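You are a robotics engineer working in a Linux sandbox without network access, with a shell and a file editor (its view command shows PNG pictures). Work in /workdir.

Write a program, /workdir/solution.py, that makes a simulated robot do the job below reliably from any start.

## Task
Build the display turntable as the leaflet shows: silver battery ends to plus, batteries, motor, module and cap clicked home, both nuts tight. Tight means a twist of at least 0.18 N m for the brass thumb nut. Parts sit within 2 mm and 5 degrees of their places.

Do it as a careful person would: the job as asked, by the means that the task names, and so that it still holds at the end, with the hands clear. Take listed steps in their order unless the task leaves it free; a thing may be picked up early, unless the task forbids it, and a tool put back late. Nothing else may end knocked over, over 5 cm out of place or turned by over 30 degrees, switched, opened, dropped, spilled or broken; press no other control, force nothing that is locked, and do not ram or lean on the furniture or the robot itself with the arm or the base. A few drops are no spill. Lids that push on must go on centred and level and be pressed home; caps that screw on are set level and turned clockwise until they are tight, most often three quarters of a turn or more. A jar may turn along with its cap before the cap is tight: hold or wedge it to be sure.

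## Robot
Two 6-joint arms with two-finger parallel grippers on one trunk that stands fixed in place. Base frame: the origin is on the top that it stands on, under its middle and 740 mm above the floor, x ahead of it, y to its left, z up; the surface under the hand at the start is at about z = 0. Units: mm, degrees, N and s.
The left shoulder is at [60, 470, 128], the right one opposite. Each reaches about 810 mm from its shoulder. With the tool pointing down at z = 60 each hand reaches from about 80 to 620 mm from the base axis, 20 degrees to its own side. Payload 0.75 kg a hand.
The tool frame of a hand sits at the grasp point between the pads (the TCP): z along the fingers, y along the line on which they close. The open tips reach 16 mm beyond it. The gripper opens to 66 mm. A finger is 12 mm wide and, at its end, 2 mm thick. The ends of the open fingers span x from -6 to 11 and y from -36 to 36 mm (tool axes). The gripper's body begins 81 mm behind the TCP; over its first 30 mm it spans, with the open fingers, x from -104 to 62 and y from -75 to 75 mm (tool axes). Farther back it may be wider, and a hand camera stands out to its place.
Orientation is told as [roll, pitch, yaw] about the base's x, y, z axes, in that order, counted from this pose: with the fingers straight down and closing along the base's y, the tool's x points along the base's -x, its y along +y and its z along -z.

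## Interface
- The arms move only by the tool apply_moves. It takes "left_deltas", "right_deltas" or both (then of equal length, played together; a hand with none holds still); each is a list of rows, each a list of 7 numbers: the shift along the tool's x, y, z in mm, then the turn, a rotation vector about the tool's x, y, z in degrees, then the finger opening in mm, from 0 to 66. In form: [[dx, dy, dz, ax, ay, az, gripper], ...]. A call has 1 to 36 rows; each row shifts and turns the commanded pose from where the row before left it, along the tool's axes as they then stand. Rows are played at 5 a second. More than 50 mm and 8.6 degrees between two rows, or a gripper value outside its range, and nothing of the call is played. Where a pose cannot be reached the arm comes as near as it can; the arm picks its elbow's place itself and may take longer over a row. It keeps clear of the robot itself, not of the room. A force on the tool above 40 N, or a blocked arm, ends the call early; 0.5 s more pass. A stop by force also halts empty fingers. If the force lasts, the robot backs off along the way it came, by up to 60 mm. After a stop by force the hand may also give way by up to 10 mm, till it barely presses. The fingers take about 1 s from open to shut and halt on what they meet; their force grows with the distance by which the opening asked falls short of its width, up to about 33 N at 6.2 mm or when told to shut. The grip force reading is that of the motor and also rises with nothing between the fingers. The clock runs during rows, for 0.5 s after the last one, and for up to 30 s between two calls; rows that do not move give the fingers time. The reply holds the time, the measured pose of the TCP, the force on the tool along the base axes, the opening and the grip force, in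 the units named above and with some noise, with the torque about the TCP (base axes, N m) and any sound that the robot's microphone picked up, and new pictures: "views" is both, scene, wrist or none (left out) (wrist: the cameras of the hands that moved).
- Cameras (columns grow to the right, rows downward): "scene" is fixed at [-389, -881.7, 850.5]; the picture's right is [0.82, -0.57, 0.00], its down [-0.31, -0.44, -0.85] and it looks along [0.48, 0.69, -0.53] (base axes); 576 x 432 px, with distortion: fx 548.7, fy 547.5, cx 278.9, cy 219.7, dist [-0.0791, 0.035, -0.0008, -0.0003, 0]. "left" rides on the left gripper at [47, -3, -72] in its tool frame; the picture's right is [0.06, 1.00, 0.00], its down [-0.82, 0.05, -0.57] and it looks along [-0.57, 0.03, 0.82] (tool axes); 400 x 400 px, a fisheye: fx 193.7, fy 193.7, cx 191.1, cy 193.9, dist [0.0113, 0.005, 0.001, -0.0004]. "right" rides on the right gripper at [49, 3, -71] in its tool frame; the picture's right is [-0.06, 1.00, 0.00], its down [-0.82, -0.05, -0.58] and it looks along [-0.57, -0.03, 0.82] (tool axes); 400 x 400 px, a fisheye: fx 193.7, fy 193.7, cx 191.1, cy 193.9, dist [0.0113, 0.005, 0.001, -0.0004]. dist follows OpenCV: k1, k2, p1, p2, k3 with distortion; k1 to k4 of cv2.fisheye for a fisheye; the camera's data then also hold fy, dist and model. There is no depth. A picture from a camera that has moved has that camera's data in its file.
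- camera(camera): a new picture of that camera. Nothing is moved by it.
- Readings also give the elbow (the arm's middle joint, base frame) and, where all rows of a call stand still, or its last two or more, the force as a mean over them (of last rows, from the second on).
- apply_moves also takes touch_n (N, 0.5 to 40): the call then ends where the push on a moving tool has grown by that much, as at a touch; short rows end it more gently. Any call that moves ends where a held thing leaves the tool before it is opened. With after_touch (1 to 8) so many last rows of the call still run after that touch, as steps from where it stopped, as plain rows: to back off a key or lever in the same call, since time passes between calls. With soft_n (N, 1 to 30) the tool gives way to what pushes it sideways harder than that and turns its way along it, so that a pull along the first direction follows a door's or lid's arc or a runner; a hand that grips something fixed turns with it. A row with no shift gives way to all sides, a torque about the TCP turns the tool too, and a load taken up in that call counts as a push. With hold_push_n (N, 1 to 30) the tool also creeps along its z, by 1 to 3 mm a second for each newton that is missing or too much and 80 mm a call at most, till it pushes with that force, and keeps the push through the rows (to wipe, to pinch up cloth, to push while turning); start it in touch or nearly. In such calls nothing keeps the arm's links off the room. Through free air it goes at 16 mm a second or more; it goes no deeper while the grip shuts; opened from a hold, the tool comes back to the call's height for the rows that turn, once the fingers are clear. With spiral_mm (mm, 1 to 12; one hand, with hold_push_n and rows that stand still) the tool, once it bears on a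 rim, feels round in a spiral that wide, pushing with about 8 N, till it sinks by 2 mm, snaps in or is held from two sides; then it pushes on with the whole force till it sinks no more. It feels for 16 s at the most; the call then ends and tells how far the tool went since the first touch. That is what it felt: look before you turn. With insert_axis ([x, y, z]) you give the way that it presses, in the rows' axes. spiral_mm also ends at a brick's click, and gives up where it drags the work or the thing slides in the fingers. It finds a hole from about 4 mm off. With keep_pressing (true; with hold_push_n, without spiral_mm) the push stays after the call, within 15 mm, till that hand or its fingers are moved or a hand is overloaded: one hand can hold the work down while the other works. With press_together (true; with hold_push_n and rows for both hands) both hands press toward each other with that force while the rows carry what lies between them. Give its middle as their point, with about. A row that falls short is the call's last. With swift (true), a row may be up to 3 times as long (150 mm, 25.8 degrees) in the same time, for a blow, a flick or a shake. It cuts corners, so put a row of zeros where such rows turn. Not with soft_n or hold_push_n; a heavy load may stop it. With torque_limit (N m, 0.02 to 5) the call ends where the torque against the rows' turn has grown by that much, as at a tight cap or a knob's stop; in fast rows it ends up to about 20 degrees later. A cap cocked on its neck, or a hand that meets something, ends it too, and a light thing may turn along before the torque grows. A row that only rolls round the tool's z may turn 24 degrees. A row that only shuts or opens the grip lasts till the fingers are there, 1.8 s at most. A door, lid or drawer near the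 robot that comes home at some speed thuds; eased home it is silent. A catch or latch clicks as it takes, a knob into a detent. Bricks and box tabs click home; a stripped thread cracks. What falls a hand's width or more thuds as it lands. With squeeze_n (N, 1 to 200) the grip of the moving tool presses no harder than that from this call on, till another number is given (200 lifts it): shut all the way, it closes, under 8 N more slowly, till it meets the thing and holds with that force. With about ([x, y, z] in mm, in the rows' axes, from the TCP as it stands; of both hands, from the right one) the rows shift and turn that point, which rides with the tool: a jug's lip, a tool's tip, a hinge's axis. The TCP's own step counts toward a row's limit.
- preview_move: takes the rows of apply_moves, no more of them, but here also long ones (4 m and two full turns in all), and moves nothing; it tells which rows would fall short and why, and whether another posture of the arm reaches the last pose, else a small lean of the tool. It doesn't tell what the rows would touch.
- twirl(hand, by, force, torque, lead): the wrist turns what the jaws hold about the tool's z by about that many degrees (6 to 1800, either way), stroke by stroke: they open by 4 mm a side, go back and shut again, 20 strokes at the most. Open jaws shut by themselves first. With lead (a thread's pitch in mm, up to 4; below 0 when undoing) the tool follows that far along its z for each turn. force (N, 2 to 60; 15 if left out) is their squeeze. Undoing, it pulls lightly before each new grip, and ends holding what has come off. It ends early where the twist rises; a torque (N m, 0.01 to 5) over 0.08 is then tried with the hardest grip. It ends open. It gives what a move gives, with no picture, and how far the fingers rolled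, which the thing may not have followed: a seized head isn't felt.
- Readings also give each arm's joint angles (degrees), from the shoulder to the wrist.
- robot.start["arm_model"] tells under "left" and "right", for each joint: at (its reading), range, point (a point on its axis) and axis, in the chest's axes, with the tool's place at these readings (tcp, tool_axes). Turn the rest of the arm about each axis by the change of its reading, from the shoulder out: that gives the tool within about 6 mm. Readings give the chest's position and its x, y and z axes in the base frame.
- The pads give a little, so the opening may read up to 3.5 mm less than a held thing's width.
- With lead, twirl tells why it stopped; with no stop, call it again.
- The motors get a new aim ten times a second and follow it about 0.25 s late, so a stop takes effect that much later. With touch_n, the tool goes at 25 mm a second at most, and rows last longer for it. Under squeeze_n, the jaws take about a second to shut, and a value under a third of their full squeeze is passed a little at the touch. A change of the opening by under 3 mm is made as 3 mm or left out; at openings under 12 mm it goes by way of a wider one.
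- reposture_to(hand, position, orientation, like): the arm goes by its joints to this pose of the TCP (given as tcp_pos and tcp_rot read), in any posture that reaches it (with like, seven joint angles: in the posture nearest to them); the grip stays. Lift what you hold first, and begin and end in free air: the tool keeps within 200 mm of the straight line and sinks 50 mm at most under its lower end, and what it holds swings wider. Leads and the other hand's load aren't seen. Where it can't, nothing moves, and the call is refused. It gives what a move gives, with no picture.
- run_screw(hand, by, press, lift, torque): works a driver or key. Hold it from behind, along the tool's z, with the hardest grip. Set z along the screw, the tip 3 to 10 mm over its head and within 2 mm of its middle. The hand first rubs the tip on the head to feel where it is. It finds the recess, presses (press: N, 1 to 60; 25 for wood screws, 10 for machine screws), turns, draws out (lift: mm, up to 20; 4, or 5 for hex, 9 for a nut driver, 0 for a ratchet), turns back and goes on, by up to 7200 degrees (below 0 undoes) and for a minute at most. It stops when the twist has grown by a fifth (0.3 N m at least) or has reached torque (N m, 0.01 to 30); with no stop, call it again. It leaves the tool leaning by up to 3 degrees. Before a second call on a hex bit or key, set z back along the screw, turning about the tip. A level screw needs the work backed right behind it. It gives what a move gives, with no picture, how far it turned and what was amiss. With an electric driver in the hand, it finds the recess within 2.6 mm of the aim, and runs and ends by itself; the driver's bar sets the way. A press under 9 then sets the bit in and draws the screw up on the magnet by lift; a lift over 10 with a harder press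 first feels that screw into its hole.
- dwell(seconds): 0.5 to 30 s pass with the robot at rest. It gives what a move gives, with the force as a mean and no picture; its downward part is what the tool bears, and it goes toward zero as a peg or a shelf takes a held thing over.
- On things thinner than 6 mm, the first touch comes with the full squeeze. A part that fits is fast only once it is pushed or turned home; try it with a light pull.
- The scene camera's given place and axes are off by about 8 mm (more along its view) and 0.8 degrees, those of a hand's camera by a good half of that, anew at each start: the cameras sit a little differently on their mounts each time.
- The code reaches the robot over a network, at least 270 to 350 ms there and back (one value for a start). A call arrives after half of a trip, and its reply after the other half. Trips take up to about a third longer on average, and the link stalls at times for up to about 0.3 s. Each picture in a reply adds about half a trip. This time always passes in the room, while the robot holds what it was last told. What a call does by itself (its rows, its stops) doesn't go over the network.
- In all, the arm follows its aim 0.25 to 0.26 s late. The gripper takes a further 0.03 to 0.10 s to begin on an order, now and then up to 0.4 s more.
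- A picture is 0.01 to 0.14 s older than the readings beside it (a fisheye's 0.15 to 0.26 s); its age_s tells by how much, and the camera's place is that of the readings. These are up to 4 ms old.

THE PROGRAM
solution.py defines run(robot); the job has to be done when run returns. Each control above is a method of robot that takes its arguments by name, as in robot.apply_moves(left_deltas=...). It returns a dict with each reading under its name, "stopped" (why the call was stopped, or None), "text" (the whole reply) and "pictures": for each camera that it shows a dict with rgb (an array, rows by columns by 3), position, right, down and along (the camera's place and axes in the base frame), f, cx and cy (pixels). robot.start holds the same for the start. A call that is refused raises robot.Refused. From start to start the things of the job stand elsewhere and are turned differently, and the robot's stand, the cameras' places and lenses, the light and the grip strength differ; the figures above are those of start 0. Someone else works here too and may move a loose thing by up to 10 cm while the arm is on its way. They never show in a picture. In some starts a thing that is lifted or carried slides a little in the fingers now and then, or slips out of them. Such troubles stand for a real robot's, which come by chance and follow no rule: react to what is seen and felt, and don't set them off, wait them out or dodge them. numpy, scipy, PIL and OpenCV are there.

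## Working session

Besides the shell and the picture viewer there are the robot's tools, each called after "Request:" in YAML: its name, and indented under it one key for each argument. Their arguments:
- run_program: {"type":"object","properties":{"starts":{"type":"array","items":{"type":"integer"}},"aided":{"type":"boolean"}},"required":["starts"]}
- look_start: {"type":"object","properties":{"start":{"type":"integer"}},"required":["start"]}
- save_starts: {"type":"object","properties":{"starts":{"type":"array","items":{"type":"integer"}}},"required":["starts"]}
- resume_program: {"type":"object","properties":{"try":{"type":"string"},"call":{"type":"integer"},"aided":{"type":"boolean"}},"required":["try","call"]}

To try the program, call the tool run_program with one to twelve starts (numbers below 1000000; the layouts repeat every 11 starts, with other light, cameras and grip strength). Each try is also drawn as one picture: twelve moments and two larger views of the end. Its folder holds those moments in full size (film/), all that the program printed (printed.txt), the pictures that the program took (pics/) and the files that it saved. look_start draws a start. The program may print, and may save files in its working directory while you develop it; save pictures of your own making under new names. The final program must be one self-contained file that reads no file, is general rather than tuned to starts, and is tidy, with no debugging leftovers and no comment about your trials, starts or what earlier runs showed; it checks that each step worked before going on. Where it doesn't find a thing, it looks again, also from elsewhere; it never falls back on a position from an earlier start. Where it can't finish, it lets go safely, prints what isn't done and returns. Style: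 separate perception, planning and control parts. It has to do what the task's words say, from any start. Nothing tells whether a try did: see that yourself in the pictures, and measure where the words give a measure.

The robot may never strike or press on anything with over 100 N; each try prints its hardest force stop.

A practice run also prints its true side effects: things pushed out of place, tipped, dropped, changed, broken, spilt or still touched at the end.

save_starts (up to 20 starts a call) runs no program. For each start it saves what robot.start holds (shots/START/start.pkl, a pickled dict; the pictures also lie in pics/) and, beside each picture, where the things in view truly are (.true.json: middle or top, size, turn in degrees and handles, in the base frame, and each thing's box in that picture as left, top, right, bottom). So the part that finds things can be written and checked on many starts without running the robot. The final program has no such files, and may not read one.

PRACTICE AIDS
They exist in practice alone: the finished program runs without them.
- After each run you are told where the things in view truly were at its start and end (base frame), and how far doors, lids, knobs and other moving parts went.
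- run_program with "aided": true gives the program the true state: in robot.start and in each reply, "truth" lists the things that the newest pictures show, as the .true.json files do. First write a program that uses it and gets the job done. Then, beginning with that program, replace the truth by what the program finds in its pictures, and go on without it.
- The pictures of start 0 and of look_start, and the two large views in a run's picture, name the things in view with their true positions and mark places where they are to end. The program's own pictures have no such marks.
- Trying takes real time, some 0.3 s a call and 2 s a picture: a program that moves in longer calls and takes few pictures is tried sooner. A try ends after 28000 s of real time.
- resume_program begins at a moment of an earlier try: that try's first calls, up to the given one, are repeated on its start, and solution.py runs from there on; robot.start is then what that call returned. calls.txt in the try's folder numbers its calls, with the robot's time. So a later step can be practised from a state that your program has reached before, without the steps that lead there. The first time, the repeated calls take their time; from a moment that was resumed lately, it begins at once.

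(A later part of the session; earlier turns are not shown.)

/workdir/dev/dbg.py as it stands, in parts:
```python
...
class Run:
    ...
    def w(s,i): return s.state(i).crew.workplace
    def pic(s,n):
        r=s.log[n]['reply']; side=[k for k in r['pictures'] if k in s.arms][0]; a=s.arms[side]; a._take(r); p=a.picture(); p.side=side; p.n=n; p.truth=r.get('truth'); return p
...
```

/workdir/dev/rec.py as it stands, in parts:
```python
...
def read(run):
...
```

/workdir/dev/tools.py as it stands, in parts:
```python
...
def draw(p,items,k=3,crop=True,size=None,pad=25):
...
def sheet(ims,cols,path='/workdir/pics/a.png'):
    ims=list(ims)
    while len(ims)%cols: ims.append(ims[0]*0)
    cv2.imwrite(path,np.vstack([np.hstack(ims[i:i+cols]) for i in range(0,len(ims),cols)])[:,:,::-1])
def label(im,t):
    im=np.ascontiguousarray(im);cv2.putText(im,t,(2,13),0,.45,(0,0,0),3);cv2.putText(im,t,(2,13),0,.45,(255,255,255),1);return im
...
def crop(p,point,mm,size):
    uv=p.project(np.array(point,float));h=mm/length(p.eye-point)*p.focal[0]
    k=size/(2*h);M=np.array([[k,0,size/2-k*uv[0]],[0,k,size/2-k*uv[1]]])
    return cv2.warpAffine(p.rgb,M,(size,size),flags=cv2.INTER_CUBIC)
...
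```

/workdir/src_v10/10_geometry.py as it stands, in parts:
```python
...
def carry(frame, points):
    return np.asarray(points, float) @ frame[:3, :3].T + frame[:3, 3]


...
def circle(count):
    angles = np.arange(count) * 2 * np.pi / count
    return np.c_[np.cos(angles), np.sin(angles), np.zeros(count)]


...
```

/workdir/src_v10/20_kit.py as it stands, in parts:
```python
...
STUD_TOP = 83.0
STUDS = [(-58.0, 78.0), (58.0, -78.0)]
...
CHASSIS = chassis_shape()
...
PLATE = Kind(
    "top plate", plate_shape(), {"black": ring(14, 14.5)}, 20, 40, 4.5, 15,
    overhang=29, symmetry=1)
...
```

```bash
cd /workdir && awk '/^STEP 9/{on=1} /^STEP 10/{on=0} on' runs/038_start43/out.txt | cut -c1-200 | head -120
```

```text
STEP 9 nut call 488 sim 990.60 wall 517.12 cpu 45.08
  inspect left [('nut', [162.1, 31.0, 9.0], 0, np.float64(0.74)), ('ball', [230.2, 103.9, 10.1], 0, np.float64(0.6))]
PLAN nut left 0.00 (0.0, 26) None
  track [-0.3   0.25 -0.16  0.01  0.24  0.  ] 0.71 0.71 97
     glide [-0.36  0.72 13.01] [0.14 0.02 0.01] [-0.7  0.   2.1] 0 
     glide [-0.05 -0.12 11.2 ] [-0.06 -0.01  0.01] [ 0.  -0.9  2. ] 0 
     glide [0.14 0.11 9.01] [0.04 0.   0.01] [-1.2 -0.6  1.7] 0 
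     glide [ 0.35 -0.81  6.61] [-0.06 -0.01  0.01] [ 0.8 -0.7  2.2] 0 
     glide [ 0.15 -0.69  3.11] [-0.05 -0.02  0.02] [-0.2 -2.1  2. ] 0 
     glide [-0.05  0.02  0.82] [-0.05 -0.02  0.02] [-0.2 -0.1  3.7] 0 
     glide [-0.05  0.04 -0.17] [ 0.04 -0.    0.02] [ 0.5 -0.2  2.6] 0 
  track [-0.17 -0.4  -0.18  0.21  0.31 -0.  ] 0.73 0.73 97
  miss [-0.56 -0.13 -0.29] [-0.1  -0.65  2.42]
  closed 24.50 [ 0.86 -4.33  7.62]
  inhand [-0.04  0.14  0.08  0.61  0.16 -0.  ] 0.62 0.62
    pic 505 held [ 0.91  0.11 19.68] tilt 0.42 w 24.50 [([254.0, 40.0, 119.0], 2)] 
  chassis [-0.27 -1.05  0.42 -0.05  0.02  0.4 ] 0.62 220
     glide [ 1.41  0.45 25.18] [-0.09 -0.03 -0.15] [ 0.9 -2.2  2.2] 0 
     glide [ 0.43  0.23 23.17] [-0.18 -0.08 -0.15] [ 1.8 -2.1  1.8] 0 
     glide [ 0.22 -0.16 20.48] [-0.18 -0.08 -0.14] [ 1.6 -1.2  2.4] 0 
     glide [ 0.02 -0.14 17.78] [-0.18 -0.08 -0.14] [ 0.6 -1.2  3. ] 0 
     glide [ 0.04 -0.27 15.88] [-0.27 -0.12 -0.14] [ 1.3 -1.5  3.1] 0 
     glide [ 0.02  0.07 13.38] [-0.18 -0.08 -0.14] [ 1.  -0.4  2.5] 0 
     glide [-0.18  0.08 12.88] [-0.18 -0.08 -0.14] [ 0.5 -1.2  2.3] 0 
  at [-0.18  0.08 12.88]
     glide [-0.08  0.18 11.29] [-0.18 -0.08 -0.14] [ 1.6 -0.6  2.5] 0 
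     glide [-0.19  0.59  9.09] [-0.18 -0.08 -0.13] [ 1.  -1.4  2.8] 0 
     glide [-0.27  0.57  8.69] [-0.27 -0.12 -0.13] [ 2.  -2.5  8.6] 0.40 
  down 8.69 
  inhand [-0.05  0.12  0.03  0.54  0.14 -0.  ] 0.65 0.65
    pic 518 held [ 0.91  0.11 19.68] tilt 0.09 w 24.50 [([253.0, 40.0, 117.0], 1)] 
  chassis [ 0.25  0.34  0.41  0.03 -0.06  0.64] 0.61 220
     glide [ 0.24 -0.3  25.56] [-0.13 -0.17  0.02] [ 0.9 -1.2  3.2] 0 
     glide [ 0.24 -0.19 23.06] [-0.13 -0.18  0.02] [ 0.9 -1.4  1.6] 0 
     glide [ 0.34  0.02 20.86] [-0.13 -0.18  0.02] [ 1.2 -1.3  2.7] 0 
     glide [ 0.04  0.43 19.27] [-0.13 -0.18  0.02] [ 0.5 -1.8  3. ] 0 
     glide [ 0.13 -0.16 16.27] [-0.13 -0.18  0.02] [ 0.3 -1.2  2. ] 0 
     glide [ 0.03  0.25 13.67] [-0.13 -0.18  0.03] [ 0.3 -1.   2.8] 0 
     glide [ 0.21  0.09 11.88] [-0.04 -0.13  0.03] [-0.3 -0.6  2.5] 0 
  at [ 0.21  0.09 11.88]
     glide [ 0.41 -0.7   9.78] [-0.04 -0.14  0.03] [ 1.2 -0.9  2. ] 0 
     glide [ 0.31 -0.2   8.48] [-0.04 -0.14  0.03] [ 0.8 -3.3  6.3] 0 
     glide [ 0.31 -0.3   8.38] [-0.04 -0.14  0.03] [ 1.6 -4.   8.2] 0.70 
  down 8.38 
  inhand [-0.05  0.14  0.15  0.56  0.15 -0.  ] 0.65 0.65
    pic 531 held [ 0.91  0.11 19.68] tilt 0.14 w 24.50 [([254.0, 36.0, 116.0], 1)] 
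  chassis [-0.4  -0.26  0.13  0.03 -0.08  0.1 ] 0.64 214
     glide [ 0.13  0.49 24.24] [ 0.23 -0.   -0.18] [-0.7  1.3  1.1] 0 
     glide [ 0.37 -0.4  22.93] [-0.04 -0.13 -0.18] [ 1.1 -1.3  3. ] 0 
     glide [ 0.47 -0.39 20.24] [-0.04 -0.13 -0.18] [ 0.8 -0.7  1.7] 0 
     glide [ 0.37 -0.38 18.54] [-0.04 -0.13 -0.17] [ 1.  -0.8  2.4] 0 
     glide [-0.26  0.9  15.25] [ 0.14 -0.05 -0.17] [ 0.6 -2.1  2.1] 0 
     glide [ 0.06  0.04 13.84] [-0.04 -0.13 -0.17] [ 1.4 -1.5  1.6] 0 
     glide [-0.04  0.15 12.15] [-0.04 -0.13 -0.17] [ 0.9 -0.9  2.5] 0 
  at [-0.04  0.15 12.15]
     glide [ 0.23 -0.08  9.75] [ 0.14 -0.05 -0.17] [-0.7 -0.2  2.1] 0 
     glide [ 0.35 -0.61  8.45] [ 0.05 -0.09 -0.17] [ 0.  -1.5  5.2] 0 
     glide [ 0.46 -0.74  8.35] [-0.04 -0.13 -0.17] [ 1.4 -3.9 10.1] 0.70 
  down 8.35 
  inhand [0.01 0.09 0.13 0.38 0.1  0.  ] 0.61 0.61
    pic 544 held [ 0.91  0.11 19.68] tilt 0.28 w 24.50 [([255.0, 35.0, 117.0], 1)] 
  chassis [-0.11  0.08  0.09 -0.02  0.02 -0.53] 0.61 212
     glide [ 1.19  0.21 24.44] [-0.17 -0.08  0.25] [ 1.3 -2.6  1. ] 0 
     glide [ 0.58  0.85 22.84] [-0.08 -0.04  0.25] [0.6 0.9 0.7] 0 
     glide [ 0.84  0.22 20.35] [0.1  0.04 0.25] [0.  1.1 0.8] 0 
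     glide [-0.14 -0.1  17.95] [0.01 0.   0.26] [ 1.8 -1.9  2.3] 0 
     glide [-0.33 -0.02 15.55] [-0.08 -0.04  0.26] [ 1.2 -1.4  2.7] 0 
     glide [-0.23  0.29 13.95] [-0.08 -0.04  0.26] [ 0.7 -1.2  2. ] 0 
     glide [-0.63  0.5  11.45] [-0.08 -0.04  0.26] [ 0.  -1.1  2. ] 0 
  at [-0.63  0.5  11.45]
     glide [-0.53  0.71 10.06] [-0.08 -0.04  0.27] [ 0.3 -1.   2.8] 0 
     glide [-0.53  1.02  8.36] [-0.08 -0.04  0.27] [ 0.  -1.7  2.2] 0 
     glide [-0.43  0.92  7.96] [-0.08 -0.04  0.27] [-0.7  0.3  6.7] 0.40 
  down 7.96 
  chassis [ 0.78  0.4  -0.25 -0.01 -0.06 -0.53] 0.65 607
  seated [-0.48 -3.41  7.06  0.12 -0.91  0.  ] 0.11 0.4 195
  chassis [-0.43  0.01 -0.08  0.01 -0.    0.05] 0.67 620
  seated [-0.74 -2.06  6.91  1.24  0.62  0.  ] 0.09 0.5153846 194
  chassis [ 0.06 -0.2  -0.11 -0.02 -0.03  0.12] 0.67 611
  seated [ 0.22 -3.37 10.03 -2.18 -2.09 -0.01] 0.12 0.5153846 191
NOT SEATED?
  strays [([227.0, 43.0, 83.0], 87, np.float64(0.62)), ([227.0, 43.0, 83.0], 87, np.float64(0.61)), ([227.0, 43.0, 83.0], 87, np.float64(0.61))]
TROUBLE the nut has not stayed in its seat
  inspect right [('nut', [241.1, -263.6, 8.9], 0, np.float64(0.75))]
PLAN nut right 2.16 (0.0, 26) None
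  track [ 0.43  0.23  0.19 -0.06  0.1  -0.  ] 0.68 0.68 98
     glide [ 0.49 -0.26 15.33] [ 0.21  0.1  -0.07] [0.6 0.7 3.1] 0 
     glide [ 0.3  -0.7  12.34] [ 0.12  0.15 -0.09] [ 1.  -0.1  3.7] 0 
     glide [ 0.88 -0.36 10.22] [ 0.11 -0.   -0.3 ] [ 0.7 -0.3  2.5] 0 
     glide [ 0.45 -0.29  7.3 ] [ 0.17 -0.08 -0.33] [1.9 0.3 2.5] 0 
     glide [0.19 0.74 4.91] [ 0.08 -0.03 -0.24] [ 0.7 -0.9  2.9] 0 
     glide [-0.25  0.02  2.09] [ 0.14 -0.11 -0.26] [0.9 1.6 2.7] 0 
     glide [-0.31  0.19 -0.31] [ 0.13 -0.12 -0.27] [0.8 0.5 2.3] 0 
  track [-0.01  0.1   0.18 -0.48  0.4   0.  ] 0.71 0.71 98
  miss [-0.45 -0.19 -0.69] [0.38 0.85 2.99]
  closed 24.10 [-0.56 -0.79  3.3 ]
  inhand [-0.26 -0.32 -1.44 -1.81  1.83 -0.  ] 0.55 0.70
    pic 585 held [ 0.03 -0.02 18.92] tilt 1.47 w 24.10 [([259.0, 37.0, 126.0], 2)] ERR right nut| 0.03 1.19 -1.33 -0.30 -1.15
  chassis [ 0.01  0.35 -0.24  0.01  0.03 -0.33] 0.60 210
     glide [ 2.14 -1.83 27.25] [ 0.3  -0.22 -0.14] [ 5.8 11.7  1.6] 1.05 
     glide [ 1.35 -1.24 27.05] [ 0.29 -0.23 -0.14] [-0.2 -0.7 -1.5] 1.85 
     glide [ 0.82  0.78 25.41] [ 0.68 -0.31 -0.16] [4.2 9.6 1.4] 1.21 
     glide [-0.95  1.18 24.31] [ 0.67 -0.32 -0.17] [3.7 9.4 1. ] 1.11 
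     glide [-0.76  0.88 21.41] [ 0.67 -0.32 -0.19] [ 3.1 12.3  2.5] 0 
     glide [-0.65  0.66 21.39] [ 0.87 -0.36 -0.21] [ 4.2 14.5  4.3] 0.98 
     glide [-0.59  0.74 21.34] [ 1.14 -0.52 -0.22] [ 3.5 12.9  5.6] 1.94 
  at [-0.59  0.74 21.34]
     glide [-0.67  0.65 21.32] [ 1.43 -0.58 -0.24] [ 4.5 11.6  7.7] 0.77 
  down 21.32 
  inhand [-0.24 -0.31 -1.44 -1.75  1.77 -0.  ] 0.55 0.69
    pic 596 held [ 0.03 -0.02 18.92] tilt 0.14 w 24.10 [([254.0, 37.0, 120.0], 0)] ERR right nut| -0.26 0.65 -0.72 -0.43 -0.56
  chassis [ 0.01 -0.2  -0.21  0.02  0.05 -0.02] 0.60 195
     glide [-1.   -0.66 25.5 ] [ 0.1  -0.09 -0.13] [ 5.9 15.4  2.7] 0 
     glide [-0.79 -0.23 25.59] [ 0.2  -0.11 -0.13] [ 4.4 11.   1. ] 1.09 
     glide [-0.79 -0.52 21.29] [ 0.2  -0.11 -0.16] [ 5.7 15.2  1.8] 0 
     glide [-0.47  0.34 21.27] [ 0.4  -0.15 -0.16] [1.8 7.9 1.7] 0.98 
     glide [-0.01  0.69 20.33] [ 0.57 -0.29 -0.18] [ 3.6 11.   1.3] 1.04 
     glide [-0.06  0.38 17.26] [ 0.5  -0.18 -0.19] [ 4.1 10.5  2. ] 0 
     glide [-0.25  0.38 14.26] [ 0.5  -0.18 -0.21] [ 4.2 11.2  1.1] 0 
     glide [-0.25  0.08 13.06] [ 0.5  -0.18 -0.23] [ 3.7 12.2  1. ] 0 
```

```bash
cd /workdir && awk '/^STEP 10/{on=1} on' runs/038_start36/out.txt | cut -c1-200 | head -90
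```

```text
STEP 10 nut call 1082 sim 1336.40 wall 700.22 cpu 48.43
  inspect right [('nut', [275.1, 102.3, 8.3], 0, np.float64(0.7)), ('ball', [204.1, 111.1, 10.6], 0, np.float64(0.49))]
PLAN nut right 6.62 (7.0, 26) None
  track [-0.1  -0.41  0.   -0.5   0.08  0.  ] 0.68 0.68 96
     glide [-2.39  1.24 16.25] [ 0.33 -0.12  0.34] [ 4.3 15.1  0.6] 0 
     glide [-1.44 -0.04 11.88] [ 0.12 -0.12  0.37] [ 5.6 15.5  0.8] 0 
     glide [-0.72 -0.99  7.38] [ 0.02 -0.    0.51] [ 4.3 13.8 -1.2] 0 
     glide [-0.5  -0.47  6.98] [ 0.12 -0.11  0.4 ] [ 4.6 10.5 -1. ] 0.59 
     glide [-0.28  0.48  6.96] [ 0.33 -0.2   0.39] [4.2 9.1 0.5] 1.57 
     glide [-0.84 -0.7   1.18] [ 0.13 -0.11  0.35] [ 6.  16.9 -0.9] 0 
     glide [-0.74 -0.6   1.18] [ 0.13 -0.11  0.35] [ 4.7 10.4 -1.1] 0.48 
     glide [-0.54 -0.15  1.16] [ 0.33 -0.2   0.35] [ 4.3 11.3  1. ] 0.94 
     glide [-0.63 -0.15  1.36] [ 0.33 -0.2   0.35] [-1.6 -1.3 -1.8] 1.62 
     glide [-0.35  0.4   1.64] [ 0.53 -0.19  0.35] [ 3.2  9.5 -0.2] 2.44 
     glide [-0.12  0.61  1.94] [ 0.53 -0.29  0.34] [ 0.   2.2 -0.1] 3.40 
     glide [-0.28  0.36 -2.35] [ 0.43 -0.19  0.37] [ 5.5 12.   0.5] 0 
  track [ 0.3  -0.19 -0.08  0.19  0.01  0.  ] 0.57 0.57 97
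  miss [-0.31  0.68 -2.22] [ 4.67 11.75 -0.23]
  closed 25.00 [-3.28 -8.26 -1.19]
  inhand [0.09 0.21 0.06 1.34 0.01 0.  ] 0.58 0.58
    pic 1107 held [ 0.2   0.06 18.55] tilt 0.27 w 25.00 [([369.0, -115.0, 118.0], 1)] 
  chassis [ 2.25  0.32  0.7   0.01 -0.02  0.53] 0.58 240
     glide [-1.41  0.71 24.02] [0.01 0.11 0.1 ] [1.4 2.1 1.1] 0 
     glide [-0.38  0.79 23.06] [ 0.23 -0.08  0.12] [0.3 1.9 1.5] 0.05 
     glide [-0.08  0.5  20.85] [ 0.31 -0.14  0.14] [0.  1.3 2. ] 0 
     glide [-0.62  0.07 17.97] [ 0.24 -0.07  0.16] [1.3 1.  2.4] 0 
     glide [-0.44 -0.04 15.47] [ 0.24 -0.07  0.17] [0.3 1.  2.2] 0 
     glide [-0.14  0.49 13.06] [ 0.32 -0.13  0.19] [ 1.3 -0.1  2.8] 0 
  at [-0.14  0.49 13.06]
     glide [-0.26  0.38 11.35] [ 0.32 -0.13  0.11] [ 0.5 -0.1  2. ] 0 
     glide [-0.37  0.18  9.16] [ 0.32 -0.13  0.12] [1.2 0.1 1.5] 0 
     glide [-0.3   0.55  7.57] [ 0.25 -0.06  0.13] [-0.7 -0.2  4.5] 0 
     glide [-0.18  0.68  7.46] [ 0.32 -0.13  0.13] [3.8 2.7 8.9] 0.68 
  down 7.46 
  chassis [-1.76 -0.12 -0.68 -0.03 -0.03 -0.44] 0.62 565
  seated [ 0.97 -1.23  0.11  0.52  2.14 -0.01] 0.11 0.74615383 195
  chassis [-0.17 -0.2  -0.26 -0.05  0.03  0.06] 0.63 571
  seated [ 1.38 -1.56 -2.32  1.65 -1.06 -0.01] 0.09 0.74615383 196
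  chassis [-0.04  0.08 -0.11 -0.03  0.   -0.08] 0.62 577
  seated [ 1.23 -0.88 -1.22  0.07  0.29  0.  ] 0.09 0.74615383 196
NOT SEATED?
  strays [([377.0, -144.0, 74.0], 91, np.float64(0.44)), ([377.0, -145.0, 76.0], 93, np.float64(0.42)), ([378.0, -142.0, 74.0], 82, np.float64(0.39))]
  chassis [-0.13  0.27  0.16 -0.07  0.01 -0.01] 0.63 573
  seated [-0.08  2.46  4.91 -1.59 -0.97  0.01] 0.09 0.4 197
TROUBLE the nut is not to be seen on its stud
  chassis [ 0.24  0.25  0.15 -0.05  0.02 -0.13] 0.68 492
  seated [ 0.75 -1.49  1.33 -0.11  1.08  0.01] 0.15 0.6654455 197
TROUBLE the nut is not to be seen on its stud
  chassis [ 0.09 -0.12  0.09 -0.04 -0.   -0.02] 0.68 499
  seated [ 1.73 -2.52 -1.27 -3.06  0.4   0.02] 0.16 0.74615383 196
TROUBLE the nut is not to be seen on its stud
END 1138 768.16 cpu 55.26 MB 229
```

```bash
cd /workdir/dev && cat > nuts.py <<'EOF'
import re,glob,sys,numpy as np
K=sys.argv[2] if len(sys.argv)>2 else 'nut'
for f in sorted(glob.glob(f'/workdir/runs/{sys.argv[1]}*/out.txt')):
    on=False;out='';L=open(f).readlines()
    for i,l in enumerate(L):
        if l.startswith('STEP'):
            on=K in l
            if on: out+='\n   '+l.split()[1]
        if not on: continue
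        if l.startswith('PLAN'): out+=' '+('L' if ' left ' in l else 'R')
        if '  chassis' in l and '    pic' in L[i-1]:
            v=np.array(re.findall(r'\[([^\]]*)\]',l)[0].split(),float); out+=f' c({v[0]:.1f},{v[1]:.1f},{v[2]:.1f},{v[5]:.1f}|{l.split()[-1]})'
        if l.startswith('  down'):
            v=np.array(re.findall(r'\[([^\]]*)\]',L[i-1])[0].split(),float); out+=f' D{float(l.split()[1]):.1f}[{v[0]:.1f},{v[1]:.1f}]'
        if '  seated' in l and not out.endswith(')s'):
            v=np.array(re.findall(r'\[([^\]]*)\]',l)[0].split(),float); out+=f' ({v[0]:.1f},{v[1]:.1f},{v[2]:.1f} {l.split("]")[1].split()[0]})s'
    print(f.split('/')[-2],out)
EOF
python3 nuts.py 036 | cut -c1-200; python3 nuts.py 038 | cut -c1-200
```

```text
036_start22 
   9 L c(0.2,-0.4,0.3,-0.4|202) D5.2[0.1,-0.0] (-0.1,0.5,5.5 0.69)s
   10 L c(0.1,0.0,-0.6,0.1|191) D5.0[0.4,-0.1] (-0.1,0.9,6.3 0.74)s
036_start23 
   9 L c(-1.0,1.0,0.7,0.1|190) D6.0[-0.3,-0.2] (-0.1,-0.6,5.1 0.70)s
   10 L c(0.5,-0.7,-0.5,-0.4|96) D7.6[0.4,-0.5] (1.8,1.4,8.3 0.67)s
036_start24 
   9 R c(0.4,-1.1,0.2,0.2|215) D8.6[0.4,2.0] c(-0.0,-0.0,-0.0,0.1|181) D4.7[1.9,1.6] (-1.7,0.3,5.0 0.69)s
   10 L c(0.9,-0.2,-0.1,0.2|76) D4.5[1.2,-1.4] (0.8,0.0,6.1 0.74)s
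036_start25 
036_start26 
036_start27 
   9 L c(0.3,-1.1,0.6,0.1|221) D5.3[0.9,0.3] (1.9,0.6,4.9 0.72)s
   10 L R c(-0.2,-0.2,0.0,-0.2|211) D8.8[-0.1,0.4] c(-0.1,-0.1,-0.2,-0.0|199) D5.1[1.4,0.3] (-0.0,0.2,6.3 0.72)s
036_start28 
036_start29 
   9 L c(0.6,-0.8,-0.1,-0.4|190) D5.8[-0.1,-0.1] (0.2,0.6,5.6 0.74)s
   10 L c(0.1,0.9,-0.2,-0.0|123) D5.2[0.8,0.0] (-0.1,0.8,6.5 0.78)s
036_start30 
   9 L c(-0.5,-0.6,0.2,0.0|174) D5.0[0.5,-0.9] (0.4,-0.4,5.3 0.74)s
   10 L c(0.1,0.4,-0.3,-0.1|178) D5.8[0.1,0.1] (-0.8,0.1,6.3 0.75)s
036_start31 
   9 L c(0.3,0.1,0.2,-0.4|209) D5.7[-0.6,-0.5] (-0.0,-0.7,5.3 0.72)s
   10 L c(0.8,0.3,-0.3,0.2|90) D5.1[1.4,-0.9] (0.3,-0.2,6.1 0.76)s
036_start32 
038_start33 
   9 L c(0.3,0.0,0.4,0.0|217) D6.2[-0.1,0.9] (0.6,1.0,5.3 0.73)s
   10 L c(-0.2,0.6,-0.2,-0.0|159) D4.9[-0.2,0.1] (-0.3,0.8,4.9 0.74)s
038_start34 
   9 L c(-1.3,1.1,0.4,0.2|178) D6.4[-0.1,0.2] (-0.3,-0.6,5.7 0.69)s
   10 L c(1.1,-1.3,-0.6,-0.1|134) D4.9[0.2,-0.1] (-0.6,0.2,6.0 0.74)s
038_start35 
   9 L c(0.5,-1.2,-0.1,-0.1|95) D4.9[-0.1,0.1] (1.4,-0.0,5.6 0.72)s
   10 R c(0.3,-0.4,0.3,-0.2|259) D5.3[1.1,0.5] (-0.2,0.5,6.0 0.70)s
038_start36 
   9 L c(0.4,-0.0,-0.1,-0.5|200) D5.9[-0.5,0.0] (-0.1,0.4,6.0 0.72)s
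   10 R c(2.2,0.3,0.7,0.5|240) D7.5[-0.2,0.7] (1.0,-1.2,0.1 0.11)s
038_start37 
   9 L c(0.8,-0.1,0.2,-0.4|204) D5.5[-1.1,-0.1] (-0.1,0.3,4.8 0.69)s
   10 L c(-0.3,1.0,-0.4,0.1|148) D5.0[-0.0,-0.1] (-0.1,0.7,5.2 0.73)s
038_start38 
   9 L c(0.2,-0.1,0.3,-0.3|205) D5.7[-0.4,-0.3] (-0.9,0.1,5.0 0.73)s
   10 L R c(0.2,-0.2,-0.3,-0.2|202) D4.9[0.6,0.4] (-0.1,-0.2,5.7 0.73)s
038_start39 
   9 L c(0.0,-0.4,0.3,-0.3|216) D4.8[-0.1,-0.4] (0.5,0.1,5.9 0.72)s
   10 R c(0.3,-0.3,-0.1,-0.0|215) D9.1[0.8,0.2] c(0.9,-0.8,-0.1,-0.8|208) D6.0[-0.8,-0.7] (0.1,-0.1,6.0 0.71)s
038_start40 
   9 L c(0.3,-0.1,0.3,-0.4|184) D5.2[-0.4,-0.4] (0.4,-0.1,4.9 0.71)s
   10 L c(0.7,0.3,-0.3,0.1|148) D4.7[0.3,-0.0] (-0.3,0.6,6.1 0.75)s
038_start41 
   9 L c(0.1,0.6,0.1,-0.5|190) D8.7[-0.3,0.1] c(-0.3,-0.2,0.2,0.0|199) D5.1[-0.8,-0.5] (-0.1,-0.4,4.9 0.71)s
   10 L c(1.1,-0.1,-0.4,0.1|159) D8.3[-0.0,-0.6] c(0.1,-0.2,-0.3,-0.0|163) D5.5[0.0,0.2] (-0.4,0.4,6.2 0.76)s
038_start42 
   9 L c(0.7,0.5,0.6,-0.2|187) D4.4[-0.7,-0.1] (0.2,0.1,4.6 0.73)s
   10 L c(0.4,-0.1,-0.3,0.1|132) D9.7[-0.3,0.4] c(0.1,0.1,-0.1,0.0|137) D4.2[1.0,-0.4] (-0.2,0.7,5.3 0.76)s
038_start43 
   9 L c(-0.3,-1.1,0.4,0.4|220) D8.7[-0.3,0.6] c(0.2,0.3,0.4,0.6|220) D8.4[0.3,-0.3] c(-0.4,-0.3,0.1,0.1|214) D8.3[0.5,-0.7] c(-0.1,0.1,0.1,-0.5|212) D8.0[-0.4,0.9] (-0.5,-3.4,7.1 0.11)s R c(0.0,0.3,-
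   10 L R R c(-0.5,0.2,-0.0,0.1|174) D2.3[-0.6,-0.7] (1.2,-0.0,-2.3 0.71)s
```

```bash
cd /workdir && cat src/25_workplace.py src/30_perception.py
```

```text
MAT = Shape([box(BOARD_SIZE, 0, BOARD_TOP)])
LEAFLET_STAND = Shape([box((100, 440), -60, 330, (50, 0))])
STAND_PLACE = shift(170, 0, 0) @ pitch(31)  # from the mat's middle
WALL = 640.0                                # to the left of the mat's middle
MAST = Shape([rod(90, 0, 600)])
PEDESTAL = Shape([rod(206, 0, 80), rod(70, 80, 150)])
ROBOT_BODY = [(MAST, np.eye(4)), (PEDESTAL, shift(60, 470, 0)), (PEDESTAL, shift(60, -470, 0))]
GROUND_DOUBT = 2.5


@dataclass(eq=False)
class Part:
    kind: Kind
    pose: np.ndarray
    score: float = 1.0

    @property
    def position(self):
        return self.pose[:3, 3]

    @property
    def middle(self):
        return carry(self.pose, self.kind.patch_middle)

    @property
    def has_tumbled(self):
        return tilt_of(self.pose) > 65

    def overlaps(self, other):
        return length((self.middle - other.middle)[:2]) < max(self.kind.patch, other.kind.patch, 9) + 3


class Workplace:
    """Where everything is, as last seen."""

    def __init__(self, chassis):
        self.chassis = self.mat = chassis
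        self.loose, self.built = [], []
        self.mishaps = []  # poses of a hand at which a grip has failed

    def move_chassis(self, chassis):
        for part in self.built:
            part.pose = chassis @ inverse(self.chassis) @ part.pose
        self.chassis = chassis

    def note(self, parts):
        """Takes in new sightings, in place of what was thought to lie there."""
        self.loose = [old for old in self.loose if not any(map(old.overlaps, parts))] + parts

    def add_built(self, part):
        self.built.append(part)
        self.loose = [other for other in self.loose
                      if self.needed(other.kind) and length(other.position - part.position) > 10]

    def forget(self, part):
        self.loose = [other for other in self.loose if other is not part]

    def needed(self, kind):
        """How many parts of a kind are still to be fitted."""
        return sum(k is kind for k, _ in LEAFLET) - sum(part.kind is kind for part in self.built)

    def candidates(self, kind):
        """The best sightings of a kind, as many as are needed."""
        parts = [part for part in self.loose if part.kind is kind]
        return sorted(parts, key=lambda part: -part.score)[:self.needed(kind)]

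    def floor(self, points):
        on_mat = (abs(carry(inverse(self.mat), points)[..., :2]) < BOARD_SIZE / 2).all(-1)
        return BOARD_TOP * on_mat

    def from_wall(self, points):
        return WALL - carry(inverse(self.mat), points)[..., 1]

    def could_lie_at(self, point):
        """Whether a point is on the open bench, off the leaflet and the robot's own feet."""
        x, y, _ = carry(inverse(self.mat), point)
        on_bench = 40 < point[0] and x < 330 and -560 < y < WALL - 15
        on_leaflet = x > 162 and abs(y) < 228
        on_robot = any(shape.distance(carry(inverse(frame), [point * (X + Y)])) < 4 for shape, frame in ROBOT_BODY)
        return on_bench and not on_leaflet and not on_robot

    def assembly(self):
        return [(CHASSIS, self.chassis)] + [(part.kind.shape, part.pose) for part in self.built]

    def landmark(self):
        """What shows best where the chassis stands: the uppermost large thing of the assembly."""
        return [(shape, frame) for shape, frame in self.assembly() if shape.skin[:, 0].max() > 50][-1]

    def furniture(self):
        return [(LEAFLET_STAND, self.mat @ STAND_PLACE), *ROBOT_BODY]

    def room(self, points, but=None):
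        """How far each point is from the nearest thing, up to 40 mm."""
        distance = np.minimum(self.from_wall(points), 40.0)
        loose = [(part.kind.shape, part.pose) for part in self.loose if part is not but]
        for shape, frame in self.assembly() + self.furniture() + loose:
            local = carry(inverse(frame), points)
            near = ((local > shape.skin.min(0) - 40) & (local < shape.skin.max(0) + 40)).all(1)
            if near.any():
                distance[near] = np.minimum(distance[near], shape.distance(local[near]))
        return distance

    def from_ground(self, points):
        local = carry(inverse(self.mat), points)
        return np.minimum(local[:, 2], MAT.distance(local))

    def distance(self, points, but=None):
        """How far each point is from the nearest thing or the ground."""
        return np.minimum(self.room(points, but), self.from_ground(points + GROUND_DOUBT * Z))
# =====================================================================================
# Perception
# =====================================================================================

# Hues as log(red / green) + i log(blue / green), counted from the mat's; with the least
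# share of its full hue at which a paint is taken for itself.
GREY, WOOD = 0.09 - 0.09j, 0.29 - 0.42j
HUES = {"green": (-0.43 - 0.44j, 0.25), "teal": (-0.7 - 0.04j, 0.22), "blue": (-0.29 + 0.44j, 0.3),
        "red": (1.0 - 0.18j, 0.3), "yellow": (0.3 - 1.1j, 0.55)}


def camera_pose(shot):
    axes = np.array([shot["right"], shot["down"], shot["along"]], float).T
    return pose(Rotation.from_matrix(axes).as_matrix(), shot["position"])


class Picture:
    """A picture of a hand's fisheye camera, with where the hand was."""

    def __init__(self, shot, joints, opening, calibration):
        self.rgb = np.asarray(shot["rgb"])
        self.focal = np.array([shot["f"], shot.get("fy", shot["f"])])
        self.middle = np.array([shot["cx"], shot["cy"]])
        self.bend = np.r_[np.asarray(shot["dist"], float)[3::-1], 1.0]
        self.joints, self.fingers, self._slopes = joints, Fingers(opening), {}
        self.calibration = calibration
        self.locate(calibration)

    def locate(self, calibration):
        self.hand = calibration.hand(self.joints)
        self.camera = self.hand @ calibration.mount
        self.eye = self.camera[:3, 3]

    def from_hand(self):
        """The same picture in the hand's own frame."""
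        view = copy.copy(self)
        view.hand, view.camera = np.eye(4), inverse(self.hand) @ self.camera
        view.eye = view.camera[:3, 3]
        return view

    def pixels(self, points):
        """Pixels of points that are given in the camera's frame."""
        radius = np.hypot(points[..., 0], points[..., 1])
        angle = np.arctan2(radius, points[..., 2])
        scale = angle * np.polyval(self.bend, angle ** 2) / np.maximum(radius, 1e-9)
        return self.middle + self.focal * points[..., :2] * scale[..., None]

    def project(self, points):
        return self.pixels(carry(inverse(self.camera), points))

    def rays(self, pixels):
        flat = (np.asarray(pixels, float) - self.middle) / self.focal
        bent = angle = np.linalg.norm(flat, axis=-1, keepdims=True)
        for _ in range(5):
            angle = bent / np.polyval(self.bend, angle ** 2)
        rays = np.concatenate([unit(flat) * np.sin(angle), np.cos(angle)], -1)
        return rays @ self.camera[:3, :3].T

    def at_height(self, pixels, height):
        rays = self.rays(pixels)
        return self.eye + rays * (height - self.eye[2]) / np.minimum(rays[..., 2:], -1e-3)

    def in_frame(self, pixels):
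        size = np.array(self.rgb.shape[1::-1])
        inside = ((pixels > 3) & (pixels < size - 4)).all(-1) & (pixels[..., 1] < 0.85 * size[1])
        return inside & (np.linalg.norm(pixels - self.middle, axis=-1) < 200)

    @cached_property
    def clear(self):
        """One where the picture shows the scene, and not the fingers or the lens's rim."""
        grid = np.stack(np.meshgrid(np.arange(1, 400, 4), np.arange(1, 400, 4)), -1) + 0.5
        far = self.eye + 500 * self.rays(grid.reshape(-1, 2))
        back = inverse(self.hand)
        hidden = self.fingers.hides(carry(back, self.eye), carry(back, far), 4.0)
        clear = self.in_frame(grid) & ~hidden.reshape(grid.shape[:2])
        return cv2.resize(np.uint8(clear), self.rgb.shape[1::-1], interpolation=cv2.INTER_NEAREST)

    def plan(self, centre, size, height, scale):
        """A grid on a level plane, with rows along x, and its pixels."""
        axes = [centre[k] + (np.arange(int(size[k] / scale)) + 0.5) * scale - size[k] / 2
                for k in range(2)]
        points = np.stack([*np.meshgrid(*axes, indexing="ij"),
                           np.full((len(axes[0]), len(axes[1])), float(height))], -1)
        return points, np.float32(self.project(points))

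    def paint(self, name, pixels):
        """How much these pixels, given in rows, look like a paint: from 0 to 1."""
        rgb = cv2.remap(self.rgb, np.float32(pixels), None, cv2.INTER_LINEAR).astype(np.float32)
        tone = np.log(rgb + 4) - np.float32(self.calibration.mat_tone)
        hue = (tone[..., 0] - tone[..., 1]) + 1j * (tone[..., 2] - tone[..., 1])
        if name in HUES:
            full, least = HUES[name]
            share = (hue - GREY) / (full - GREY) * (1 + 0.5 * ramp(np.median(rgb, -1), 215, 245))
            unclipped = ramp(rgb.min(-1), 228, 205)
            return ramp(share.real, least, least + 0.15) * ramp(abs(np.angle(share)), 0.52, 0.32) * unclipped
        share = hue / WOOD
        grey = ramp(share.real, 0.07, 0.18) * ramp(share.real, 0.8, 0.5) * ramp(abs(share.imag), 0.3, 0.18)
        if name == "black":
            return grey * ramp(tone.mean(-1), 0.0, -0.3) * ramp(share.imag, -0.03, 0.05)
        return np.maximum(grey * ramp(tone.mean(-1), -1.0, -0.65), ramp(rgb.min(-1), 215, 240))

    def shows(self, pixels):
        return cv2.remap(self.clear, np.float32(pixels), None, cv2.INTER_NEAREST) > 0

    def slopes(self, blur):
        """Gradients of the linear light, and the gain that turns them into grey levels."""
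        if blur not in self._slopes:
            light = cv2.GaussianBlur((self.rgb.astype(np.float32) / 255) ** 2.2, (0, 0), blur)
            level = cv2.GaussianBlur(light, (0, 0), 1.0).mean(2) + 0.005
            self._slopes[blur] = (cv2.Scharr(light, -1, 1, 0) / 32, cv2.Scharr(light, -1, 0, 1) / 32,
                                  255 / 2.2 * level ** (1 / 2.2 - 1) * np.hypot(1, blur - 0.5))
        return self._slopes[blur]

    def edges_near(self, pixels, normals, reach, blur):
        """For each pixel, how far along its normal an edge lies, and how sure that is."""
        steps = np.arange(-int(5 * max(reach, 1)), int(5 * max(reach, 1)) + 1) * 0.5
        line = np.float32(pixels[:, None] + steps[:, None] * normals[:, None])
        dx, dy, gain = (cv2.remap(layer, line, None, cv2.INTER_CUBIC) for layer in self.slopes(blur))
        nx, ny = np.float32(normals[:, None, :1]), np.float32(normals[:, None, 1:])
        across = np.linalg.norm(dx * nx + dy * ny, axis=2)
        along = np.linalg.norm(dy * nx - dx * ny, axis=2)
        before, here, after = across[:, :-2], across[:, 1:-1], across[:, 2:]
        peak = (here > before) & (here >= after)
        place = steps[1:-1] + peak * 0.25 * (before - after) / np.minimum(
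            before - 2 * here + after, -1e-9)
        strength = np.maximum(((across - 1.5 * along) * gain)[:, 1:-1] - 2, 0)
        weight = peak * strength / (strength + 6) * np.exp(-0.5 * (place / reach) ** 2)
        total = weight.sum(1)
        return (weight * place).sum(1) / (total + 1e-9), total / (total + 0.2)


@dataclass
class Fit:
    """A shape's pose as found in pictures."""
    pose: np.ndarray
    score: float
    information: np.ndarray
    points: int


def visible_contour(shape, frame, picture, hiders):
    """The edge points of a shape at that pose which the picture can show."""
    contour = shape.contour(carry(inverse(frame), picture.eye))
    points = carry(frame, contour[0])
    seen = picture.in_frame(picture.project(points))
    if not isinstance(shape, Fingers):
        for hider, place in [(picture.fingers, picture.hand), *hiders]:
            back = inverse(place)
            seen[seen] = ~hider.hides(carry(back, picture.eye), carry(back, points[seen]), 1.2)
    return [column[seen] for column in contour]


def edge_equations(contour, frame, picture, reach, grain=0.0):
    """Offsets of the picture's edges from the contour, their weights and their Jacobian.

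    Its columns are the pose's six-vector, and a swelling of the outline by light and shade.
    """
    points, tangents, outward = contour[:3]
    to_camera = inverse(picture.camera) @ frame
    local = carry(to_camera, points)
    pixels = picture.pixels(local)
    slopes = np.stack([picture.pixels(local + 0.1 * axis) - pixels
                       for axis in to_camera[:3, :3].T], -1) * 10
    along = unit(np.einsum("nij,nj->ni", slopes, tangents))
    normals = np.c_[-along[:, 1], along[:, 0]]
    blur = max(0.5, round(2 * grain * picture.focal[0] / length(local.mean(0))) / 2)
    offsets, weights = picture.edges_near(pixels, normals, reach, blur)
    pull = np.einsum("ni,nij->nj", normals, slopes)
    swell = np.linalg.norm(pull, axis=1) * np.sign((pull * outward).sum(1))
    return offsets, weights, np.c_[pull, np.cross(points, pull) * RAD, swell]


def fit_shape(shape, guess, pictures, spread, reaches=(3, 2, 1.4, 1, 0.8), hiders=(), start=None,
              pivot=None):
    """Moves a shape from a guess onto the edges in the pictures.

    `spread` is how far the guess may be off, along and about its own axes or those of a pivot.
    """
    frame = guess if start is None else start
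    offset = np.eye(4) if pivot is None else inverse(pivot) @ guess
    to_pivot = np.kron(np.eye(2), offset[:3, :3])
    to_pivot[:3, 3:] = np.cross(offset[:3, 3], offset[:3, :3].T).T * RAD
    prior = to_pivot.T / np.square(spread, dtype=float) @ to_pivot
    information, found = np.zeros((6, 6)), np.zeros(0)
    for reach in reaches:
        contours = [(visible_contour(shape, frame, p, hiders), p) for p in pictures]
        contours = [(contour, p) for contour, p in contours if len(contour[0]) > 5]
        if not contours:
            return Fit(frame, 0.0, np.zeros((6, 6)), 0)
        for _ in range(2):
            offsets, found, jacobian = map(np.concatenate, zip(
                *(edge_equations(contour, frame, p, reach, shape.grain) for contour, p in contours)))
            weighted = jacobian.T * found / max(reach, 1) ** 2
            normal = weighted @ jacobian
            weighted = weighted[:6] - np.outer(normal[6, :6], weighted[6]) / (normal[6, 6] + shape.swell ** -2)
            information = weighted @ jacobian[:, :6]
            back = np.kron(np.eye(2), frame[:3, :3].T @ guess[:3, :3])
            step = np.linalg.solve(information + back @ prior @ back.T,
                                   weighted @ offsets - back @ prior @ gap(guess, frame))
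            frame = frame @ nudge(step)
    return Fit(frame, float(found.mean()), information, len(found))


def chassis_guesses(picture):
    """Rough poses of the chassis: a dark deck in a pale surround, with a teal socket."""
    scale = 2.5
    points, pixels = picture.plan((350, 20), (560, 760), DECK, scale)
    rgb, clear = cv2.remap(picture.rgb, pixels, None, cv2.INTER_LINEAR), picture.shows(pixels)
    if clear.sum() < 2000:
        return []
    tone = np.log(rgb.astype(np.float32) + 8)
    bright = tone.mean(2)
    dark = np.clip((np.percentile(bright[clear], 70) - 0.22 - bright) / 0.15, -1, 1) * clear
    teal = tone[..., 1] - tone[..., 0]
    teal = cv2.GaussianBlur(np.clip((teal - cv2.medianBlur(np.uint8(np.clip(
        teal * 100 + 128, 0, 255)), 15) / np.float32(100) + 1.28) / 0.15, 0, 1) * clear, (0, 0), 3)
    grid = np.stack(np.meshgrid(*[(np.arange(121) - 60) * scale] * 2, indexing="ij"), -1)
    guesses = []
    for yaw in range(0, 360, 8):
        local = grid @ turn(Z * yaw)[:2, :2]
        beyond = (abs(local) - (75, 95)).max(-1)
        deck = np.float32((beyond < 0) & (beyond > -35)) - ((beyond > 0) & (beyond < 25))
        socket = np.float32((abs(local - (53, 19.5)) < (12, 18)).all(-1))
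        score = (cv2.filter2D(np.float32(dark), -1, deck / abs(deck).sum())
                 + 2 * cv2.filter2D(np.float32(teal), -1, socket / socket.sum()))
        best = np.unravel_index(score.argmax(), score.shape)
        guesses.append((score[best], shift(*points[best][:2], 0) @ spin(yaw)))
    return [guess for _, guess in sorted(guesses, key=lambda item: -item[0])[:4]]


def search_chassis(picture, guesses):
    """The best fit of the chassis from rough guesses, or None."""
    fits = []
    for guess in guesses:
        for step in ((0, 0), (8, 0), (-8, 0), (0, 8), (0, -8)):
            fits.append(fit_shape(CHASSIS, guess @ shift(*step, 0), [picture], (30, 30, 10, 4, 4, 8),
                                  (7, 5, 4, 3, 2, 1.4, 1, 0.8)))
            if fits[-1].score > 0.62 and fits[-1].points > 250:
                return fits[-1]
    best = max(fits, key=lambda fit: fit.score * (fit.points > 250), default=None)
    return best if best and best.score > 0.5 and best.points > 250 else None


def commonest_tone(tones):
    hues = tones - tones.mean(1, keepdims=True)
    usual = np.median(hues, 0)
    for spread in (0.1, 0.05, 0.03, 0.03):
        weights = np.exp(-0.5 * np.square((hues - usual) / spread).sum(1)) + 1e-12
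        usual = weights @ hues / weights.sum()
    return weights @ tones / weights.sum()


class Calibration:
    """What an arm's readings are off by, learnt from pictures of the chassis and the fingers.

    The unknowns are the six joints' zeros, the camera's seat, and the chassis's x, y and yaw.
    """

    SPREAD = np.array([0.01, 1.0, 1.0, 3, 3, 3, 4, 4, 4, 0.4, 0.4, 0.4, 1e3, 1e3, 1e2])

    def __init__(self, chain, mount):
        self.chain, self.given_mount = chain, mount
        self.chassis_views, self.finger_views, self.mat_samples = [], [], []
        self.mat_tone = None
        self.adopt(np.zeros(15))

    def adopt(self, values):
        self.values = values
        self.zeros = values[:6]
        self.mount = self.given_mount @ nudge(values[6:12])
        self.chassis = shift(values[12], values[13], 0) @ spin(values[14])

    def hand(self, joints):
        return self.chain.forward(joints + self.zeros)

    @staticmethod
    def _whitener(fit, noise):
        """Weights for a fit's six-vector, given noise that the picture knows nothing of."""
        cover = np.linalg.inv(fit.information + 1e-6 * np.eye(6)) + np.diag(np.square(noise))
        return np.linalg.cholesky(np.linalg.inv(cover)).T

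    def add_chassis(self, picture, fit):
        if not self.chassis_views:
            self.adopt(np.r_[self.values[:12], fit.pose[:2, 3], heading(fit.pose[:3, 0])])
        self.chassis_views.append((picture.joints, inverse(picture.camera) @ fit.pose,
                                   self._whitener(fit, [0.2] * 3 + [0.06] * 3)))
        grid = itertools.product(np.linspace(-140, 140, 29), np.linspace(-300, 300, 61), [BOARD_TOP])
        around = [point for point in grid if abs(point[0]) > 90 or abs(point[1]) > 110]
        pixels = np.float32(picture.project(carry(fit.pose, around))[None])
        colours = cv2.remap(picture.rgb, pixels, None, cv2.INTER_LINEAR)[picture.shows(pixels)]
        self.mat_samples.append(np.log(colours + 4.0))
        self.mat_tone = commonest_tone(np.vstack(self.mat_samples))

    def add_fingers(self, picture, fit):
        self.finger_views.append((inverse(picture.camera) @ fit.pose,
                                  self._whitener(fit, [0.3] * 3 + [0.3] * 3)))

    def solve(self):
        def residuals(values):
            self.adopt(values)
            parts = [values / self.SPREAD]
            for joints, seen, weights in self.chassis_views:
                parts.append(weights @ gap(self.hand(joints) @ self.mount @ seen, self.chassis))
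            for seen, weights in self.finger_views:
                parts.append(weights @ gap(self.mount @ seen, np.eye(4)))
            return np.concatenate(parts)

        values = self.values
        for round_ in range(4):
            errors = residuals(values)
            slopes = np.stack([residuals(values + 1e-3 * way) - errors
                               for way in np.eye(len(values))], 1) / 1e-3
            weights = np.ones(len(errors))
            for _ in range(4 if round_ else 1):
                step = -np.linalg.solve(slopes.T * weights @ slopes, slopes.T * weights @ errors)
                weights[len(values):] = 1 / (1 + ((errors + slopes @ step)[len(values):] / 3) ** 2)
            values = values + step
        self.adopt(values)


def find_fingers(picture):
    """Where the fingers truly are before the camera, or None."""
    starts = [picture.hand @ shift(x, y, 0) for x in (0, 4, -4) for y in (0, 4, -4)]
    fits = [fit_shape(picture.fingers, picture.hand, [picture], (5, 5, 5, 0.5, 0.5, 0.5),
                      (6, 4, 3, 2, 1.4, 1), start=start) for start in starts]
    best = max(fits, key=lambda fit: fit.score)
    return best if best.score > 0.5 else None
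```

```bash
cd /workdir/dev && cat > t103.py <<'EOF'
from dbg import *
ims=[]
for run,step,ns in(('038_start43',9,(505,518,544)),('038_start36',10,(1107,)),('038_start41',9,None),('038_start41',10,None),('038_start42',10,None),('038_start39',10,None)):
    L=open(glob.glob(f'/workdir/runs/{run}*')[0]+'/out.txt').read().split(f'STEP {step} ')[1].split('STEP')[0]
    ns=ns or [int(l.split()[1]) for l in L.splitlines() if l.startswith('    pic')][-2:-1]
    R=Run(run,min(ns),max(ns)); w=R.w(step)
    for n in ns:
        p=R.pic(n); top=carry(w.chassis,(*STUDS[step-9],STUD_TOP))
        im=draw(p,[(CHASSIS,w.chassis,[(PLATE.shape,w.built[8].pose)])],3,False)
        ims.append(label(cv2.resize(im,(400,400),interpolation=cv2.INTER_AREA),f'{run} {n}'))
        ims.append(crop(p,top,22,400)); c=400//2; cv2.circle(ims[-1],(c,c),2,(255,0,0),-1)
sheet(ims,4)
EOF
python3 t103.py
```

```text
(no output)
```

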